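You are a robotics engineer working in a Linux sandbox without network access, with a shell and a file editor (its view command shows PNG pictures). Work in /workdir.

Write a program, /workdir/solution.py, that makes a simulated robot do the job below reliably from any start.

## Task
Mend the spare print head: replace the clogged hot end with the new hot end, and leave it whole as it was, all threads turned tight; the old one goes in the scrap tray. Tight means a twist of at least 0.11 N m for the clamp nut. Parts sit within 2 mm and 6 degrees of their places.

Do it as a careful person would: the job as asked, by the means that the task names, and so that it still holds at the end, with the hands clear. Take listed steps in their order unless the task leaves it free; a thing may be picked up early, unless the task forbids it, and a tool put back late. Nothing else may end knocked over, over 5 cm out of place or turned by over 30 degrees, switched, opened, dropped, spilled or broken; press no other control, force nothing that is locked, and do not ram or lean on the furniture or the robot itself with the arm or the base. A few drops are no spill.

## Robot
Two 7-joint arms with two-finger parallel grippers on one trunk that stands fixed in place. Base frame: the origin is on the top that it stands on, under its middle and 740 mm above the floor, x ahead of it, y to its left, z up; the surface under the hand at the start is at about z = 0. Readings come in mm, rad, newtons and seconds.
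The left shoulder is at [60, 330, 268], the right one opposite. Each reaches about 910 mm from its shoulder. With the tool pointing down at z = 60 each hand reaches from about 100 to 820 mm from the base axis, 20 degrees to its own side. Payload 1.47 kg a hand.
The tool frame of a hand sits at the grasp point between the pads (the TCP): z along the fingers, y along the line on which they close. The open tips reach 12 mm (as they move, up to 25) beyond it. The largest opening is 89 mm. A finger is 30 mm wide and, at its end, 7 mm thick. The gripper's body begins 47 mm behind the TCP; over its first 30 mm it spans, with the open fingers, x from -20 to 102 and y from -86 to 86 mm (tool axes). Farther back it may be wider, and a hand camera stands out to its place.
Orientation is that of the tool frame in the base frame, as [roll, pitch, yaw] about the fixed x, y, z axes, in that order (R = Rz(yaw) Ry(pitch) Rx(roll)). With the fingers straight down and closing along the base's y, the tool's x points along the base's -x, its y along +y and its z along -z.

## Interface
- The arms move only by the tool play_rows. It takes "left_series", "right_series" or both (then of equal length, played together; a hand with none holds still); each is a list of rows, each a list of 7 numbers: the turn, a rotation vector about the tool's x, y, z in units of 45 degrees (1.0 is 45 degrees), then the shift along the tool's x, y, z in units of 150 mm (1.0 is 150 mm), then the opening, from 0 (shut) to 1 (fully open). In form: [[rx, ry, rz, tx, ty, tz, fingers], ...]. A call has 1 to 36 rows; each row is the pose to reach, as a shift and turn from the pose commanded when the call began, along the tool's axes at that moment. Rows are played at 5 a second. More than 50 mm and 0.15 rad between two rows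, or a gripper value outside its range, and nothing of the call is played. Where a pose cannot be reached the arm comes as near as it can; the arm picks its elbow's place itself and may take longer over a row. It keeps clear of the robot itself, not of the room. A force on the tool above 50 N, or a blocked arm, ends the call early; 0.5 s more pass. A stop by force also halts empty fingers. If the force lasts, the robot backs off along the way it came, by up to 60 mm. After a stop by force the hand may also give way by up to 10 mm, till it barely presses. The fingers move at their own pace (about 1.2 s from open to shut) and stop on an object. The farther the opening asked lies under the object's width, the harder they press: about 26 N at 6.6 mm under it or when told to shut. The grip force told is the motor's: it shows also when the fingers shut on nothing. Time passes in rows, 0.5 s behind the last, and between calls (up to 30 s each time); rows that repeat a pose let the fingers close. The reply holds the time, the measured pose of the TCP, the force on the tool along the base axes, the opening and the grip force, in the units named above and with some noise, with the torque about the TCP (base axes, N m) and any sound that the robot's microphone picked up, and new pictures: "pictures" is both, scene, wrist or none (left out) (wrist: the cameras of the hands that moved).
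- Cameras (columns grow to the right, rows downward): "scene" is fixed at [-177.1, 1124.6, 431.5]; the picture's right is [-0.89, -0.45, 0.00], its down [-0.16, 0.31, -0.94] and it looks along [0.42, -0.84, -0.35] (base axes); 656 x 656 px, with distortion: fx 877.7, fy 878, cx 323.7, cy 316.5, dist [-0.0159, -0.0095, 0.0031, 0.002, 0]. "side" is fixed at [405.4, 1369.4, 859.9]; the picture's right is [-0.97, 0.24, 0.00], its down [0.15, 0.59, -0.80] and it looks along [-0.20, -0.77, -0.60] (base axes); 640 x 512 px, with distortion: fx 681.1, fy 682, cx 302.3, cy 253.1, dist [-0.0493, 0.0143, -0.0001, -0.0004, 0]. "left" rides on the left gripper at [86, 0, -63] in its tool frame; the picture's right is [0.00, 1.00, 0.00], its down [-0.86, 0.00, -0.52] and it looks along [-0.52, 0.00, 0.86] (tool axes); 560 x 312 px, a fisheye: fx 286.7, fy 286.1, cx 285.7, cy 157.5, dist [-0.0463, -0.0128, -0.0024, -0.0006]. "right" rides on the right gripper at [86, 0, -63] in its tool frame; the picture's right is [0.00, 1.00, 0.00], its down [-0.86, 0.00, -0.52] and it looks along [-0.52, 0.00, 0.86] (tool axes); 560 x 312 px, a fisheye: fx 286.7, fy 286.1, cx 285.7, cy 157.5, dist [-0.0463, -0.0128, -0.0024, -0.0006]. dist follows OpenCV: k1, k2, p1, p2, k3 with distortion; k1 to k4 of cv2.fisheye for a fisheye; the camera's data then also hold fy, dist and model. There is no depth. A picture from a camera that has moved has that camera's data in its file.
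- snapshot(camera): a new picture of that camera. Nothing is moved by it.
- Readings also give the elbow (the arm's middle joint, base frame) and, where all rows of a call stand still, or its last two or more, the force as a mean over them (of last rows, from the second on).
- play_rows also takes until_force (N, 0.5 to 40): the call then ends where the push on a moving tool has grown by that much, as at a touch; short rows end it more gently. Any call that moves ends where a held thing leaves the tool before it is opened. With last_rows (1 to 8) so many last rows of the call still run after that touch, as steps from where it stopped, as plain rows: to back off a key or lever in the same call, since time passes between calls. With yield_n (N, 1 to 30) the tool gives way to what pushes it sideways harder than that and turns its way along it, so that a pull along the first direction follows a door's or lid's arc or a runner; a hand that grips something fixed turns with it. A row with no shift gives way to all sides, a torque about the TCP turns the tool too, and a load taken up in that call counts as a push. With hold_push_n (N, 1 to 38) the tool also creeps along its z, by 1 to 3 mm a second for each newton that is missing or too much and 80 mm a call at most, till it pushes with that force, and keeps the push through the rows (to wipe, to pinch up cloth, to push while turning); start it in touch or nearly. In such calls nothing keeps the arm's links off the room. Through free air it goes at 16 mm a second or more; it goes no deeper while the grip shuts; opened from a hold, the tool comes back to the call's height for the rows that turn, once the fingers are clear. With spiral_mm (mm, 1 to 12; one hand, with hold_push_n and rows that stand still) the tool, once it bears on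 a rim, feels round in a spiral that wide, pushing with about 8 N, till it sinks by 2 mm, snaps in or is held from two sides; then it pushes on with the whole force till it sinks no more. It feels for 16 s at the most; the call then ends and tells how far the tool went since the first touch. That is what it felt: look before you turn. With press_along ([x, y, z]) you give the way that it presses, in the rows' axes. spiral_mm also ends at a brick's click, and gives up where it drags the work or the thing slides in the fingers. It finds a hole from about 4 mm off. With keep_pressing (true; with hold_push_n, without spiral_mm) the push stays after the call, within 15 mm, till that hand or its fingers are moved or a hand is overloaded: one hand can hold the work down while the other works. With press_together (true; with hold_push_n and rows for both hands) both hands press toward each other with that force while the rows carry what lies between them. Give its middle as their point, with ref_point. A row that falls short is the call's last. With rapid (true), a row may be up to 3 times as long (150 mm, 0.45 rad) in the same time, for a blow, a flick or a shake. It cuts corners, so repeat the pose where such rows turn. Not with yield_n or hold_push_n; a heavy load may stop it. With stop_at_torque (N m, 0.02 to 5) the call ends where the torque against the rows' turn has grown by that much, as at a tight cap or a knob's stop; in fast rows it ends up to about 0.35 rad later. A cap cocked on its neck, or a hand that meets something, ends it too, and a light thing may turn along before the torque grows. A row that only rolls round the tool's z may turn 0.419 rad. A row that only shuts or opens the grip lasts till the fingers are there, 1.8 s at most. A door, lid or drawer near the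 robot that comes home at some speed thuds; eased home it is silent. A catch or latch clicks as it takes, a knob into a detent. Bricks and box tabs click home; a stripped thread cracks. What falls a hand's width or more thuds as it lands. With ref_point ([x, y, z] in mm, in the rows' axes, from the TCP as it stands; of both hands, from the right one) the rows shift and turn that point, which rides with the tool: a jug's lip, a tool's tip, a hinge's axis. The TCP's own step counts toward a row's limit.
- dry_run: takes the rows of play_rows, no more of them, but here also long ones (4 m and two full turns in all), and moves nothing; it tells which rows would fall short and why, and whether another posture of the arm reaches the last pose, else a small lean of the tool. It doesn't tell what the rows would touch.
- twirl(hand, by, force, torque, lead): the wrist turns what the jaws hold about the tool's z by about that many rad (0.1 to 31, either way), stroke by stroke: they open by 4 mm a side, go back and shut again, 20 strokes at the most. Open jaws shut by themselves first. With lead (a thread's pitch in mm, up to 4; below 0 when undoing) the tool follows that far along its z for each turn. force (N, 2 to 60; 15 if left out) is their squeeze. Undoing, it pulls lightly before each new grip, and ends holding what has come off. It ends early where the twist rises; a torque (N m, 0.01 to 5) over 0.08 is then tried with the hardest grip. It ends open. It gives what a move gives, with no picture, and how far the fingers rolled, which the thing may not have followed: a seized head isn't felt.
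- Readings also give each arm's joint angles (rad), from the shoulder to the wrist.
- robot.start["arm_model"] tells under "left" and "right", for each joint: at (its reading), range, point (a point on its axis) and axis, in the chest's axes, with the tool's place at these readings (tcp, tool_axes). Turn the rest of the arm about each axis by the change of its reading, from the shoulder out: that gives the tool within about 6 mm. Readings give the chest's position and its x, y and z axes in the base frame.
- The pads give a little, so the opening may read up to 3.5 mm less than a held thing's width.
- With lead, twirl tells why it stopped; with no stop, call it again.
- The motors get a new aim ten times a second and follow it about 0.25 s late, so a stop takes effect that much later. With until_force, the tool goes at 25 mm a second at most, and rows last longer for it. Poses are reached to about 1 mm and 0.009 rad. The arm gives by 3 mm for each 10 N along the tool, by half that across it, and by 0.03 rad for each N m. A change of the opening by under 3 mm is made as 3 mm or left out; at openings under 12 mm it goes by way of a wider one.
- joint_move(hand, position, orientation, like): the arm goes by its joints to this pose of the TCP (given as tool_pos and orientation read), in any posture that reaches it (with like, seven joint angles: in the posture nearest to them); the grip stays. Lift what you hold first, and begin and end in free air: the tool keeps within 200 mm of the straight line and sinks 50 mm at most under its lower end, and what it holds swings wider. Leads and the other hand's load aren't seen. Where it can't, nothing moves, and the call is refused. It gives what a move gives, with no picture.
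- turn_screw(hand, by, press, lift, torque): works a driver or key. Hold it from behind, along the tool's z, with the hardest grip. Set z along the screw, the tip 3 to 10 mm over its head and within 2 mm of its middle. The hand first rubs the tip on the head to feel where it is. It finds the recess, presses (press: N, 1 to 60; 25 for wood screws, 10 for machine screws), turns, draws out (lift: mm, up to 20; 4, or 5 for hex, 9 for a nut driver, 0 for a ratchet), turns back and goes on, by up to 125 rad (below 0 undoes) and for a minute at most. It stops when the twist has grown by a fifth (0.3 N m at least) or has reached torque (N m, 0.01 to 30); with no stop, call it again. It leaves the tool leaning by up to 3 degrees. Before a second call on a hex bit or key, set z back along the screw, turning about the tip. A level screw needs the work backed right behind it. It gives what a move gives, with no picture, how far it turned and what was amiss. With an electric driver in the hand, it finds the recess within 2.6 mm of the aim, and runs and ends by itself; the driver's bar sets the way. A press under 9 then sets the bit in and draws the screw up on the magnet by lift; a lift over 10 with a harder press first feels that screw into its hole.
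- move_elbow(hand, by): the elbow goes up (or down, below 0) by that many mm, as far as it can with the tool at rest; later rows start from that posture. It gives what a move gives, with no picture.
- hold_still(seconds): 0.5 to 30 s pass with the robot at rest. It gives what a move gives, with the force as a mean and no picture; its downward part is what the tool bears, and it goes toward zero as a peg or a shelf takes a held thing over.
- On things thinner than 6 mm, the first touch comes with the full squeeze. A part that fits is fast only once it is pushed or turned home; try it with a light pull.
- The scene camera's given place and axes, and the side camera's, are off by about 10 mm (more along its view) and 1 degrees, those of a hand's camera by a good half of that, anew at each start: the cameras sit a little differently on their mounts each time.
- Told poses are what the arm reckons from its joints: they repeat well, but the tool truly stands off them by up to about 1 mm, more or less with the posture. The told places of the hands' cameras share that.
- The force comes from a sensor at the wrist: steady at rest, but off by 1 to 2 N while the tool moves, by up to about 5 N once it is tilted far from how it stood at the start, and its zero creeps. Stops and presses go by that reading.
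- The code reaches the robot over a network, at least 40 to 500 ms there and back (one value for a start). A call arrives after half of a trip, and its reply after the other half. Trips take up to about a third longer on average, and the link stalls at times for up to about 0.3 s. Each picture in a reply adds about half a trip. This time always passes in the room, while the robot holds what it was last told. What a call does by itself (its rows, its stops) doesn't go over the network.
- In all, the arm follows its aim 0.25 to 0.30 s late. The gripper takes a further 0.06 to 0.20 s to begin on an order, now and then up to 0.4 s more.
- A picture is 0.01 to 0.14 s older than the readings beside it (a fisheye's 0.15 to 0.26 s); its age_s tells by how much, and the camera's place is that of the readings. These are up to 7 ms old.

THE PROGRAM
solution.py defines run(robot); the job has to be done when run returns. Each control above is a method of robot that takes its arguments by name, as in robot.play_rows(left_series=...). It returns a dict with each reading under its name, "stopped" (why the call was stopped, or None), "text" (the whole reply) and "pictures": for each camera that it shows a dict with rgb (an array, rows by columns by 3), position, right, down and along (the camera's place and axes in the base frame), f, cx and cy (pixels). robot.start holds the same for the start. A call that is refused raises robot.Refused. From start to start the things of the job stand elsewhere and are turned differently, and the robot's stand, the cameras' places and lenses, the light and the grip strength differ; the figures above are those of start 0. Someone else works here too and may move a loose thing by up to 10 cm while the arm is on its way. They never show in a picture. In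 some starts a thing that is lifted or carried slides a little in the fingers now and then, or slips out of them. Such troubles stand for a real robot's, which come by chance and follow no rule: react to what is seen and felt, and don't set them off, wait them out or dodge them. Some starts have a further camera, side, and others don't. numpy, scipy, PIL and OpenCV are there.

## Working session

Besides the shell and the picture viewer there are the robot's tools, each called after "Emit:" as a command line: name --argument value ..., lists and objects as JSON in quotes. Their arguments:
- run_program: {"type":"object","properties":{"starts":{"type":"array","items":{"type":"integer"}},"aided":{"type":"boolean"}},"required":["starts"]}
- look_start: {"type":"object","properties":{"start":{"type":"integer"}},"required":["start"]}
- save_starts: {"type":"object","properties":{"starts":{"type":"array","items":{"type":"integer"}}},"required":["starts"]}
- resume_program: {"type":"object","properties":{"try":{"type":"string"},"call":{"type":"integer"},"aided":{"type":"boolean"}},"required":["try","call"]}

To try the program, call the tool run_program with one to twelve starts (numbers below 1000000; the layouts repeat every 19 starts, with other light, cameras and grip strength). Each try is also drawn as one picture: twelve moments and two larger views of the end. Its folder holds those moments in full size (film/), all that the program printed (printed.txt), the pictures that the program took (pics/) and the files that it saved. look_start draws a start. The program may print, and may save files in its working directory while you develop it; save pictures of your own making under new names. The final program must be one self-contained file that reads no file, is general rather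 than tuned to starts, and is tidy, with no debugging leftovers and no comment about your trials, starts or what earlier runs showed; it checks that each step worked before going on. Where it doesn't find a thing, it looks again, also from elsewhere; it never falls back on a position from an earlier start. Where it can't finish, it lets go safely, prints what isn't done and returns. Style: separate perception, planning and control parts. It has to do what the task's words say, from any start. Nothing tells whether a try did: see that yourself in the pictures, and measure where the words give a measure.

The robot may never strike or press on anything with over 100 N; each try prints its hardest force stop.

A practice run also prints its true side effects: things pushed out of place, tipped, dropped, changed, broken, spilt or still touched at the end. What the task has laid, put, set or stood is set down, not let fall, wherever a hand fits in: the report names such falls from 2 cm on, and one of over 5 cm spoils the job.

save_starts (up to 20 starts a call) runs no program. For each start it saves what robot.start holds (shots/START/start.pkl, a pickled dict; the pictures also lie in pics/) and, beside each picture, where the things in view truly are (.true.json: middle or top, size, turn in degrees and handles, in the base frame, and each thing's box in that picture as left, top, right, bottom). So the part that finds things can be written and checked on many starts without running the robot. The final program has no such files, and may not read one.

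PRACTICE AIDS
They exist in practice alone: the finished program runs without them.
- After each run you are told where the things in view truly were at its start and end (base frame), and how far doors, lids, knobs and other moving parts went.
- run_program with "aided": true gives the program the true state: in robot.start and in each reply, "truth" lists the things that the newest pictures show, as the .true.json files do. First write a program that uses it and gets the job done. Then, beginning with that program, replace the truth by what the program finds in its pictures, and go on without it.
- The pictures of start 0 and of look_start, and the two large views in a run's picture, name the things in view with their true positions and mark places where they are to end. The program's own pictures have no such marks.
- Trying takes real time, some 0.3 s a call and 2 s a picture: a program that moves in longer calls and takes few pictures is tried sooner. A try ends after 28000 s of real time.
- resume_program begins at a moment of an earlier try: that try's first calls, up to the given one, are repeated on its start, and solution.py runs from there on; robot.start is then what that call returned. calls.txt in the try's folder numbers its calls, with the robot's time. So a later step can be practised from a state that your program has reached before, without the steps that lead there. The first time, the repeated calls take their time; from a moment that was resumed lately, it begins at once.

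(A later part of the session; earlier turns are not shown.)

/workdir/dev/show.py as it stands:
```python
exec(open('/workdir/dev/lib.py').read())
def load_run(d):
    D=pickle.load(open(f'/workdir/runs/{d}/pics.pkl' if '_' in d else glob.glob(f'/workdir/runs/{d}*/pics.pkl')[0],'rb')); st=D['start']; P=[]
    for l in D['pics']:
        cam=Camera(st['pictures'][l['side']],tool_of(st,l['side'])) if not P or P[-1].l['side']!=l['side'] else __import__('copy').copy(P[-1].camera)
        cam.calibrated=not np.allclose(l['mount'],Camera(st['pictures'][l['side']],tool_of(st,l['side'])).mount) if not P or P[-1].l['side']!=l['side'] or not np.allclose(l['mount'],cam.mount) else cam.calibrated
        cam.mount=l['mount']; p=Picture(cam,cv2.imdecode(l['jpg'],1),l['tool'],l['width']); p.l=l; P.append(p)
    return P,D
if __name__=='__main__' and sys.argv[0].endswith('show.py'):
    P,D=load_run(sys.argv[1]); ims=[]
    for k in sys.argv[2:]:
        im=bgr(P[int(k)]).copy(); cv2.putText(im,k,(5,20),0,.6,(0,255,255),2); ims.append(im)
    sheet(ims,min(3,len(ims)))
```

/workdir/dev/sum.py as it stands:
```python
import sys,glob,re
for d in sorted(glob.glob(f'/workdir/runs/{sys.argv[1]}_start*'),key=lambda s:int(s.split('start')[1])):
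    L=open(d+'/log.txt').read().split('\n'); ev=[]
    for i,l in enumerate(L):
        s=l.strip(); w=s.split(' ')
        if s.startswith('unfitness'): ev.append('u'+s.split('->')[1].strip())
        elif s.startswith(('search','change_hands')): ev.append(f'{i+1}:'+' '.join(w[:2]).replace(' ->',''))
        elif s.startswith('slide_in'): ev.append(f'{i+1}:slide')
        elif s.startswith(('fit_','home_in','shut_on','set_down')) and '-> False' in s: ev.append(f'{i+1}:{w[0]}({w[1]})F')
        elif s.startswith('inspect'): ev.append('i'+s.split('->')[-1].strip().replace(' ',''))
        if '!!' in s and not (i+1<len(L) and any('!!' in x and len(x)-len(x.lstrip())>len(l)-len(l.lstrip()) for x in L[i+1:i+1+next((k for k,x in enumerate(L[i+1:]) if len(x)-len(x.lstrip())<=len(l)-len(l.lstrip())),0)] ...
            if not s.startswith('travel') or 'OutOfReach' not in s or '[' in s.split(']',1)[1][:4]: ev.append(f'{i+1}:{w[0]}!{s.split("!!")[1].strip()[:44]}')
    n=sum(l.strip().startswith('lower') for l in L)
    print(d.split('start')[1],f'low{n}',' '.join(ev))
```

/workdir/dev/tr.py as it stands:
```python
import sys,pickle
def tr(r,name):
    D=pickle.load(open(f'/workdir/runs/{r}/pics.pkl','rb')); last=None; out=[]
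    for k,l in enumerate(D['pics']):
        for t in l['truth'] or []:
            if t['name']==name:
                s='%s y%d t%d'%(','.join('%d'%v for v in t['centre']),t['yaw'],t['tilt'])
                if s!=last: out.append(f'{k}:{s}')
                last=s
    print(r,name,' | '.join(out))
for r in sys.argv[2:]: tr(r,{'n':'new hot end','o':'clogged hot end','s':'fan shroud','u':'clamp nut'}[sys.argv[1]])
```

Emit:
run_program --starts '[57,58,62,65,66,67,68,70,71,72,74,75]' --aided true

```text
start 57: the program ran to its end; ended at 1436 s after 948 calls; force stops 0; side effects: none; picture: runs/024_start57/film.png
truly, at the start (base frame, mm): new hot end middle [319.0, 323.0, 11.0], turned 154.0 degrees; fan shroud middle [228.0, 370.0, 50.0], turned -90.0 degrees; clamp nut middle [253.0, 356.0, 70.0], turned -90.0 degrees; clogged hot end middle [209.0, 370.0, 44.0], turned -90.0 degrees; scrap top [230.0, 570.0, 4.0], turned -87.0 degrees; ball bearing middle [290.0, -14.0, 16.0], turned -90.0 degrees; ball bearing middle [289.0, -48.0, 15.0], turned 0.0 degrees; ball bearing middle [289.0, -88.0, 15.0], turned 0.0 degrees; scrap tray middle [230.0, 570.0, 13.0], turned -87.0 degrees; ball bearing middle [289.0, -128.0, 15.0], turned 0.0 degrees; leaflet middle [497.0, 333.0, 133.0], turned -93.0 degrees; axle pin middle [141.0, -30.0, 7.0], turned -170.0 degrees; leaflet middle [479.0, -280.0, 133.0], turned -90.0 degrees; axle pin middle [141.0, -90.0, 7.0], turned -175.0 degrees; axle pin middle [142.0, -150.0, 7.0], turned -180.0 degrees
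truly, at the end (base frame, mm): new hot end middle [319.0, 323.0, 11.0], turned 154.0 degrees; fan shroud middle [306.0, 185.0, 19.0], turned -135.0 degrees; clamp nut middle [320.0, 450.0, 11.0], turned 9.0 degrees; clogged hot end middle [209.0, 370.0, 44.0], turned -89.0 degrees; scrap top [230.0, 570.0, 4.0], turned -87.0 degrees; leaflet middle [497.0, 333.0, 133.0], turned -93.0 degrees; scrap tray middle [230.0, 570.0, 13.0], turned -87.0 degrees; platter middle [260.0, -480.0, 11.0], turned -90.0 degrees; leaflet middle [479.0, -280.0, 133.0], turned -90.0 degrees; ball bearing middle [290.0, -14.0, 16.0], turned -90.0 degrees
Stopped: the clogged hot end is not to be found. Not done: put the clogged hot end in the scrap tray; put in the new hot end; put on the fan shroud; put on the clamp nut and tighten it.
calls 948 pics 141 real 1553 cpu 256

start 58: the program ran to its end; ended at 845 s after 520 calls; force stops 0; side effects: none; picture: runs/024_start58/film.png
truly, at the start (base frame, mm): new hot end middle [196.0, 146.0, 11.0], turned 154.0 degrees; fan shroud middle [228.0, 370.0, 50.0], turned -90.0 degrees; clamp nut middle [253.0, 356.0, 70.0], turned -90.0 degrees; clogged hot end middle [209.0, 370.0, 44.0], turned -90.0 degrees; scrap top [230.0, 570.0, 4.0], turned -87.0 degrees; ball bearing middle [290.0, -14.0, 16.0], turned -90.0 degrees; ball bearing middle [289.0, -48.0, 15.0], turned 0.0 degrees; ball bearing middle [289.0, -88.0, 15.0], turned 0.0 degrees; ball bearing middle [289.0, -128.0, 15.0], turned 0.0 degrees; scrap tray middle [230.0, 570.0, 13.0], turned -87.0 degrees; leaflet middle [479.0, -280.0, 133.0], turned -90.0 degrees; axle pin middle [141.0, -30.0, 7.0], turned -170.0 degrees; axle pin middle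 [141.0, -90.0, 7.0], turned -175.0 degrees
truly, at the end (base frame, mm): new hot end middle [210.0, 370.0, 44.0], turned -90.0 degrees; fan shroud middle [228.0, 370.0, 50.0], turned -90.0 degrees; clamp nut middle [301.0, 448.0, 11.0], turned -2.0 degrees; clogged hot end middle [234.0, 570.0, 15.0], turned 3.0 degrees; scrap top [230.0, 570.0, 4.0], turned -87.0 degrees; leaflet middle [448.0, 431.0, 133.0], turned -101.0 degrees; scrap tray middle [230.0, 570.0, 13.0], turned -87.0 degrees; ball bearing middle [290.0, -14.0, 16.0], turned -90.0 degrees; ball bearing middle [289.0, -48.0, 15.0], turned 0.0 degrees; axle pin middle [141.0, -30.0, 7.0], turned -170.0 degrees; axle pin middle [141.0, -90.0, 7.0], turned -175.0 degrees; axle pin middle [142.0, -150.0, 7.0], turned -180.0 degrees; ball bearing middle [289.0, -88.0, 15.0], turned 0.0 degrees
solution.py:1801: UserWarning: Gimbal lock detected. Setting third angle to zero since it is not possible to uniquely determine all angles.
  _LOG[i] += ' -> %s %s' % (_r(out), after(self, *a) if after else '')
Stopped: the right hand gets no good view of the work. Not done: put on the clamp nut and tighten it.
calls 520 pics 71 real 1000 cpu 93

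start 62: the program did not end by itself; ended at 378 s after 186 calls; force stops 0; side effects: ph shroud is still touched; picture: runs/024_start62/film.png
truly, at the start (base frame, mm): new hot end middle [133.0, 208.0, 11.0], turned -176.0 degrees; fan shroud middle [228.0, 270.0, 50.0], turned -90.0 degrees; clamp nut middle [253.0, 256.0, 70.0], turned -90.0 degrees; clogged hot end middle [209.0, 270.0, 44.0], turned -90.0 degrees; scrap top [230.0, 470.0, 4.0], turned -87.0 degrees; leaflet middle [494.0, 332.0, 133.0], turned -94.0 degrees; scrap tray middle [230.0, 470.0, 13.0], turned -87.0 degrees; ball bearing middle [290.0, -114.0, 16.0], turned -90.0 degrees; ball bearing middle [289.0, -148.0, 15.0], turned 0.0 degrees; ball bearing middle [289.0, -188.0, 15.0], turned 0.0 degrees; ball bearing middle [289.0, -228.0, 15.0], turned 0.0 degrees; axle pin middle [141.0, -130.0, 7.0], turned -170.0 degrees
truly, at the end (base frame, mm): new hot end middle [133.0, 208.0, 11.0], turned -176.0 degrees; fan shroud middle [228.0, 270.0, 122.0], turned -90.0 degrees; clamp nut middle [320.0, 309.0, 11.0], turned 34.0 degrees; clogged hot end middle [209.0, 270.0, 44.0], turned -90.0 degrees; scrap top [230.0, 470.0, 4.0], turned -87.0 degrees; scrap tray middle [230.0, 470.0, 13.0], turned -87.0 degrees; leaflet middle [494.0, 332.0, 133.0], turned -94.0 degrees; ball bearing middle [290.0, -114.0, 16.0], turned -90.0 degrees; platter middle [260.0, -580.0, 11.0], turned -90.0 degrees; axle pin middle [141.0, -130.0, 7.0], turned -170.0 degrees; ball bearing middle [289.0, -148.0, 15.0], turned 0.0 degrees

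start 65: the program ran to its end; ended at 541 s after 312 calls; force stops 0; side effects: none; picture: runs/024_start65/film.png
truly, at the start (base frame, mm): new hot end middle [332.0, 197.0, 11.0], turned -133.0 degrees; fan shroud middle [228.0, 270.0, 50.0], turned -90.0 degrees; clamp nut middle [253.0, 256.0, 70.0], turned -90.0 degrees; clogged hot end middle [209.0, 270.0, 44.0], turned -90.0 degrees; scrap top [230.0, 470.0, 4.0], turned -87.0 degrees; leaflet middle [507.0, 354.0, 133.0], turned -88.0 degrees; ball bearing middle [290.0, -114.0, 16.0], turned -90.0 degrees; scrap tray middle [230.0, 470.0, 13.0], turned -87.0 degrees; ball bearing middle [289.0, -148.0, 15.0], turned 0.0 degrees; ball bearing middle [289.0, -188.0, 15.0], turned 0.0 degrees; ball bearing middle [289.0, -228.0, 15.0], turned 0.0 degrees
truly, at the end (base frame, mm): new hot end middle [332.0, 197.0, 11.0], turned -133.0 degrees; fan shroud middle [228.0, 270.0, 50.0], turned -90.0 degrees; clamp nut middle [253.0, 256.0, 75.0], turned -18.0 degrees; clogged hot end middle [209.0, 270.0, 44.0], turned -90.0 degrees; scrap top [230.0, 470.0, 4.0], turned -87.0 degrees; leaflet middle [507.0, 354.0, 133.0], turned -88.0 degrees; scrap tray middle [230.0, 470.0, 13.0], turned -87.0 degrees; ball bearing middle [290.0, -114.0, 16.0], turned -90.0 degrees; ball bearing middle [289.0, -148.0, 15.0], turned 0.0 degrees; axle pin middle [141.0, -130.0, 7.0], turned -170.0 degrees; axle pin middle [141.0, -190.0, 7.0], turned -175.0 degrees; ball bearing middle [289.0, -188.0, 15.0], turned 0.0 degrees; axle pin middle [142.0, -250.0, 7.0], turned -180.0 degrees
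Stopped: the clamp nut does not get to its place. Not done: take off the clamp nut; take off the fan shroud; put the clogged hot end in the scrap tray; put in the new hot end; put on the fan shroud; put on the clamp nut and tighten it.
calls 312 pics 40 real 694 cpu 75

start 66: the program ran to its end; ended at 650 s after 384 calls; force stops 0; side effects: none; picture: runs/024_start66/film.png
truly, at the start (base frame, mm): new hot end middle [117.0, 197.0, 11.0], turned 85.0 degrees; fan shroud middle [228.0, 170.0, 50.0], turned -90.0 degrees; clamp nut middle [253.0, 156.0, 70.0], turned -90.0 degrees; clogged hot end middle [209.0, 170.0, 44.0], turned -90.0 degrees; scrap top [230.0, 370.0, 4.0], turned -87.0 degrees; leaflet middle [453.0, 274.0, 133.0], turned -75.0 degrees; scrap tray middle [230.0, 370.0, 13.0], turned -87.0 degrees; ball bearing middle [290.0, -214.0, 16.0], turned -90.0 degrees; ball bearing middle [289.0, -248.0, 15.0], turned 0.0 degrees
truly, at the end (base frame, mm): new hot end middle [117.0, 197.0, 11.0], turned 85.0 degrees; fan shroud middle [228.0, 170.0, 50.0], turned -90.0 degrees; clamp nut middle [253.0, 156.0, 75.0], turned -8.0 degrees; clogged hot end middle [209.0, 170.0, 44.0], turned -90.0 degrees; scrap top [230.0, 370.0, 4.0], turned -87.0 degrees; leaflet middle [453.0, 274.0, 133.0], turned -75.0 degrees; scrap tray middle [230.0, 370.0, 13.0], turned -87.0 degrees; ball bearing middle [290.0, -214.0, 16.0], turned -90.0 degrees; platter middle [260.0, -680.0, 11.0], turned -90.0 degrees; leaflet middle [479.0, -480.0, 133.0], turned -90.0 degrees
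solution.py:1801: UserWarning: Gimbal lock detected. Setting third angle to zero since it is not possible to uniquely determine all angles.
  _LOG[i] += ' -> %s %s' % (_r(out), after(self, *a) if after else '')
Stopped: the clamp nut is not to be found. Not done: take off the clamp nut; take off the fan shroud; put the clogged hot end in the scrap tray; put in the new hot end; put on the fan shroud; put on the clamp nut and tighten it.
calls 384 pics 51 real 805 cpu 111

start 67: the program ran to its end; ended at 727 s after 468 calls; force stops 0; side effects: none; picture: runs/024_start67/film.png
truly, at the start (base frame, mm): new hot end middle [338.0, 214.0, 11.0], turned 96.0 degrees; fan shroud middle [228.0, 270.0, 50.0], turned -90.0 degrees; clamp nut middle [253.0, 256.0, 70.0], turned -90.0 degrees; clogged hot end middle [209.0, 270.0, 44.0], turned -90.0 degrees; scrap top [133.0, 184.0, 4.0], turned -102.0 degrees; leaflet middle [505.0, 291.0, 133.0], turned -89.0 degrees; ball bearing middle [290.0, -114.0, 16.0], turned -90.0 degrees; ball bearing middle [289.0, -148.0, 15.0], turned 0.0 degrees; ball bearing middle [289.0, -188.0, 15.0], turned 0.0 degrees; scrap tray middle [133.0, 184.0, 13.0], turned -102.0 degrees; ball bearing middle [289.0, -228.0, 15.0], turned 0.0 degrees
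truly, at the end (base frame, mm): new hot end middle [338.0, 214.0, 11.0], turned 96.0 degrees; fan shroud middle [228.0, 270.0, 50.0], turned -90.0 degrees; clamp nut middle [253.0, 256.0, 75.0], turned -14.0 degrees; clogged hot end middle [209.0, 270.0, 44.0], turned -90.0 degrees; scrap tray middle [133.0, 184.0, 13.0], turned -102.0 degrees; leaflet middle [505.0, 291.0, 133.0], turned -89.0 degrees; ball bearing middle [290.0, -114.0, 16.0], turned -90.0 degrees; axle pin middle [141.0, -130.0, 7.0], turned -170.0 degrees; ball bearing middle [289.0, -148.0, 15.0], turned 0.0 degrees; platter middle [260.0, -580.0, 11.0], turned -90.0 degrees; ball bearing middle [289.0, -188.0, 15.0], turned 0.0 degrees; axle pin middle [141.0, -190.0, 7.0], turned -175.0 degrees
solution.py:1801: UserWarning: Gimbal lock detected. Setting third angle to zero since it is not possible to uniquely determine all angles.
  _LOG[i] += ' -> %s %s' % (_r(out), after(self, *a) if after else '')
Stopped: the clamp nut is not to be found. Not done: take off the clamp nut; take off the fan shroud; put the clogged hot end in the scrap tray; put in the new hot end; put on the fan shroud; put on the clamp nut and tighten it.
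calls 468 pics 57 real 909 cpu 125

start 68: the program ran to its end; ended at 642 s after 381 calls; force stops 0; side effects: none; picture: runs/024_start68/film.png
truly, at the start (base frame, mm): new hot end middle [238.0, 272.0, 11.0], turned -47.0 degrees; fan shroud middle [228.0, 370.0, 50.0], turned -90.0 degrees; clamp nut middle [253.0, 356.0, 70.0], turned -90.0 degrees; clogged hot end middle [209.0, 370.0, 44.0], turned -90.0 degrees; scrap top [230.0, 570.0, 4.0], turned -87.0 degrees; ball bearing middle [290.0, -14.0, 16.0], turned -90.0 degrees; ball bearing middle [289.0, -48.0, 15.0], turned 0.0 degrees; ball bearing middle [289.0, -88.0, 15.0], turned 0.0 degrees; ball bearing middle [289.0, -128.0, 15.0], turned 0.0 degrees; scrap tray middle [230.0, 570.0, 13.0], turned -87.0 degrees; axle pin middle [141.0, -30.0, 7.0], turned -170.0 degrees; leaflet middle [479.0, -280.0, 133.0], turned -90.0 degrees; axle pin middle [141.0, -90.0, 7.0], turned -175.0 degrees
truly, at the end (base frame, mm): new hot end middle [238.0, 272.0, 11.0], turned -47.0 degrees; fan shroud middle [229.0, 372.0, 54.0], turned -94.0 degrees; clamp nut middle [120.0, 571.0, 11.0], turned 60.0 degrees; clogged hot end middle [209.0, 370.0, 44.0], turned -90.0 degrees; scrap top [230.0, 570.0, 4.0], turned -87.0 degrees; leaflet middle [403.0, 442.0, 133.0], turned -90.0 degrees; scrap tray middle [230.0, 570.0, 13.0], turned -87.0 degrees; platter middle [260.0, -480.0, 11.0], turned -90.0 degrees; leaflet middle [479.0, -280.0, 133.0], turned -90.0 degrees
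Stopped: the fan shroud is not to be found. Not done: take off the fan shroud; put the clogged hot end in the scrap tray; put in the new hot end; put on the fan shroud; put on the clamp nut and tighten it.
calls 381 pics 50 real 831 cpu 105

start 70: the program ran to its end; ended at 775 s after 480 calls; force stops 0; side effects: none; picture: runs/024_start70/film.png
truly, at the start (base frame, mm): new hot end middle [274.0, 343.0, 11.0], turned 47.0 degrees; fan shroud middle [228.0, 270.0, 50.0], turned -90.0 degrees; clamp nut middle [253.0, 256.0, 70.0], turned -90.0 degrees; clogged hot end middle [209.0, 270.0, 44.0], turned -90.0 degrees; scrap top [230.0, 470.0, 4.0], turned -87.0 degrees; leaflet middle [467.0, 298.0, 133.0], turned -81.0 degrees; scrap tray middle [230.0, 470.0, 13.0], turned -87.0 degrees; ball bearing middle [290.0, -114.0, 16.0], turned -90.0 degrees; ball bearing middle [289.0, -148.0, 15.0], turned 0.0 degrees; ball bearing middle [289.0, -188.0, 15.0], turned 0.0 degrees
truly, at the end (base frame, mm): new hot end middle [274.0, 343.0, 11.0], turned 47.0 degrees; fan shroud middle [223.0, 272.0, 55.0], turned -85.0 degrees; clamp nut middle [321.0, 209.0, 11.0], turned -26.0 degrees; clogged hot end middle [209.0, 270.0, 44.0], turned -90.0 degrees; scrap top [230.0, 470.0, 4.0], turned -87.0 degrees; leaflet middle [467.0, 298.0, 133.0], turned -81.0 degrees; scrap tray middle [230.0, 470.0, 13.0], turned -87.0 degrees; ball bearing middle [290.0, -114.0, 16.0], turned -90.0 degrees; platter middle [260.0, -580.0, 11.0], turned -90.0 degrees; ball bearing middle [289.0, -148.0, 15.0], turned 0.0 degrees; axle pin middle [141.0, -130.0, 7.0], turned -170.0 degrees
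solution.py:1801: UserWarning: Gimbal lock detected. Setting third angle to zero since it is not possible to uniquely determine all angles.
  _LOG[i] += ' -> %s %s' % (_r(out), after(self, *a) if after else '')
Stopped: the fan shroud is not to be found. Not done: take off the fan shroud; put the clogged hot end in the scrap tray; put in the new hot end; put on the fan shroud; put on the clamp nut and tighten it.
calls 480 pics 56 real 919 cpu 136

start 71: the program ran to its end; ended at 716 s after 419 calls; force stops 0; side effects: none; picture: runs/024_start71/film.png
truly, at the start (base frame, mm): new hot end middle [141.0, 140.0, 11.0], turned -3.0 degrees; fan shroud middle [228.0, 270.0, 50.0], turned -90.0 degrees; clamp nut middle [253.0, 256.0, 70.0], turned -90.0 degrees; clogged hot end middle [209.0, 270.0, 44.0], turned -90.0 degrees; scrap top [230.0, 470.0, 4.0], turned -87.0 degrees; ball bearing middle [290.0, -114.0, 16.0], turned -90.0 degrees; leaflet middle [447.0, 289.0, 133.0], turned -76.0 degrees; ball bearing middle [289.0, -148.0, 15.0], turned 0.0 degrees; ball bearing middle [289.0, -188.0, 15.0], turned 0.0 degrees; ball bearing middle [289.0, -228.0, 15.0], turned 0.0 degrees; axle pin middle [141.0, -130.0, 7.0], turned -170.0 degrees; axle pin middle [141.0, -190.0, 7.0], turned -175.0 degrees; scrap tray middle [230.0, 470.0, 13.0], turned -87.0 degrees
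truly, at the end (base frame, mm): new hot end middle [141.0, 140.0, 11.0], turned -3.0 degrees; fan shroud middle [223.0, 270.0, 55.0], turned -82.0 degrees; clamp nut middle [320.0, 190.0, 11.0], turned -88.0 degrees; clogged hot end middle [210.0, 270.0, 44.0], turned -90.0 degrees; scrap top [230.0, 470.0, 4.0], turned -87.0 degrees; leaflet middle [447.0, 289.0, 133.0], turned -76.0 degrees; scrap tray middle [230.0, 470.0, 13.0], turned -87.0 degrees; ball bearing middle [290.0, -114.0, 16.0], turned -90.0 degrees; ball bearing middle [289.0, -148.0, 15.0], turned 0.0 degrees; axle pin middle [141.0, -130.0, 7.0], turned -170.0 degrees; platter middle [260.0, -580.0, 11.0], turned -90.0 degrees
solution.py:1801: UserWarning: Gimbal lock detected. Setting third angle to zero since it is not possible to uniquely determine all angles.
  _LOG[i] += ' -> %s %s' % (_r(out), after(self, *a) if after else '')
Stopped: the fan shroud is not to be found. Not done: take off the fan shroud; put the clogged hot end in the scrap tray; put in the new hot end; put on the fan shroud; put on the clamp nut and tighten it.
calls 419 pics 55 real 865 cpu 120

start 72: the program ran to its end; ended at 1237 s after 610 calls; force stops 0; side effects: none; picture: runs/024_start72/film.png
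truly, at the start (base frame, mm): new hot end middle [237.0, 64.0, 11.0], turned -5.0 degrees; fan shroud middle [122.0, 80.0, 50.0], turned 90.0 degrees; clamp nut middle [97.0, 94.0, 70.0], turned 90.0 degrees; clogged hot end middle [141.0, 80.0, 44.0], turned 90.0 degrees; scrap top [120.0, -120.0, 4.0], turned 93.0 degrees; scrap tray middle [120.0, -120.0, 13.0], turned 93.0 degrees; axle pin middle [209.0, 480.0, 7.0], turned 10.0 degrees; axle pin middle [209.0, 540.0, 7.0], turned 5.0 degrees
truly, at the end (base frame, mm): new hot end middle [140.0, 80.0, 44.0], turned -90.0 degrees; fan shroud middle [122.0, 80.0, 50.0], turned 90.0 degrees; clamp nut middle [97.0, 94.0, 70.0], turned 34.0 degrees; clogged hot end middle [124.0, -122.0, 15.0], turned 153.0 degrees; scrap top [120.0, -120.0, 4.0], turned 93.0 degrees; leaflet middle [-164.0, 58.0, 133.0], turned 90.0 degrees; scrap tray middle [120.0, -120.0, 13.0], turned 93.0 degrees; ball bearing middle [60.0, 464.0, 16.0], turned 90.0 degrees
calls 610 pics 81 real 1355 cpu 102

start 74: the program ran to its end; ended at 497 s after 227 calls; force stops 0; side effects: none; picture: runs/024_start74/film.png
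truly, at the start (base frame, mm): new hot end middle [157.0, 155.0, 11.0], turned -115.0 degrees; fan shroud middle [228.0, 270.0, 50.0], turned -90.0 degrees; clamp nut middle [253.0, 256.0, 70.0], turned -90.0 degrees; clogged hot end middle [209.0, 270.0, 44.0], turned -90.0 degrees; scrap top [230.0, 470.0, 4.0], turned -87.0 degrees; scrap tray middle [230.0, 470.0, 13.0], turned -87.0 degrees; leaflet middle [453.0, 266.0, 133.0], turned -74.0 degrees; ball bearing middle [290.0, -114.0, 16.0], turned -90.0 degrees; ball bearing middle [289.0, -148.0, 15.0], turned 0.0 degrees; ball bearing middle [289.0, -188.0, 15.0], turned 0.0 degrees; ball bearing middle [289.0, -228.0, 15.0], turned 0.0 degrees
truly, at the end (base frame, mm): new hot end middle [157.0, 155.0, 11.0], turned -115.0 degrees; fan shroud middle [287.0, 131.0, 23.0], turned 36.0 degrees; clamp nut middle [320.0, 190.0, 11.0], turned -58.0 degrees; clogged hot end middle [210.0, 270.0, 44.0], turned -90.0 degrees; scrap top [230.0, 470.0, 4.0], turned -87.0 degrees; leaflet middle [453.0, 266.0, 133.0], turned -74.0 degrees; scrap tray middle [230.0, 470.0, 13.0], turned -87.0 degrees; ball bearing middle [290.0, -114.0, 16.0], turned -90.0 degrees; axle pin middle [141.0, -130.0, 7.0], turned -170.0 degrees; ball bearing middle [289.0, -148.0, 15.0], turned 0.0 degrees; platter middle [260.0, -580.0, 11.0], turned -90.0 degrees; axle pin middle [141.0, -190.0, 7.0], turned -175.0 degrees; ball bearing middle [289.0, -188.0, 15.0], turned 0.0 degrees
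Stopped: no clear posture for the arm. Not done: take off the fan shroud; put the clogged hot end in the scrap tray; put in the new hot end; put on the fan shroud; put on the clamp nut and tighten it.
calls 227 pics 26 real 675 cpu 92

start 75: the program ran to its end; ended at 491 s after 279 calls; force stops 0; side effects: none; picture: runs/024_start75/film.png
truly, at the start (base frame, mm): new hot end middle [220.0, 137.0, 11.0], turned -67.0 degrees; fan shroud middle [122.0, 80.0, 50.0], turned 90.0 degrees; clamp nut middle [97.0, 94.0, 70.0], turned 90.0 degrees; clogged hot end middle [141.0, 80.0, 44.0], turned 90.0 degrees; scrap top [120.0, -120.0, 4.0], turned 93.0 degrees; axle pin middle [209.0, 480.0, 7.0], turned 10.0 degrees; axle pin middle [209.0, 540.0, 7.0], turned 5.0 degrees; axle pin middle [209.0, 600.0, 7.0], turned 0.0 degrees; ball bearing middle [60.0, 464.0, 16.0], turned 90.0 degrees
truly, at the end (base frame, mm): new hot end middle [220.0, 137.0, 11.0], turned -67.0 degrees; fan shroud middle [122.0, 80.0, 50.0], turned 90.0 degrees; clamp nut middle [43.0, 37.0, 10.0], turned 128.0 degrees; clogged hot end middle [141.0, 80.0, 44.0], turned 90.0 degrees; scrap top [120.0, -120.0, 4.0], turned 93.0 degrees; scrap tray middle [120.0, -120.0, 13.0], turned 93.0 degrees; leaflet middle [-192.0, -2.0, 133.0], turned 98.0 degrees
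Stopped: the clamp nut does not get to its place. Not done: take off the clamp nut; take off the fan shroud; put the clogged hot end in the scrap tray; put in the new hot end; put on the fan shroud; put on the clamp nut and tighten it.
calls 279 pics 31 real 637 cpu 65
```

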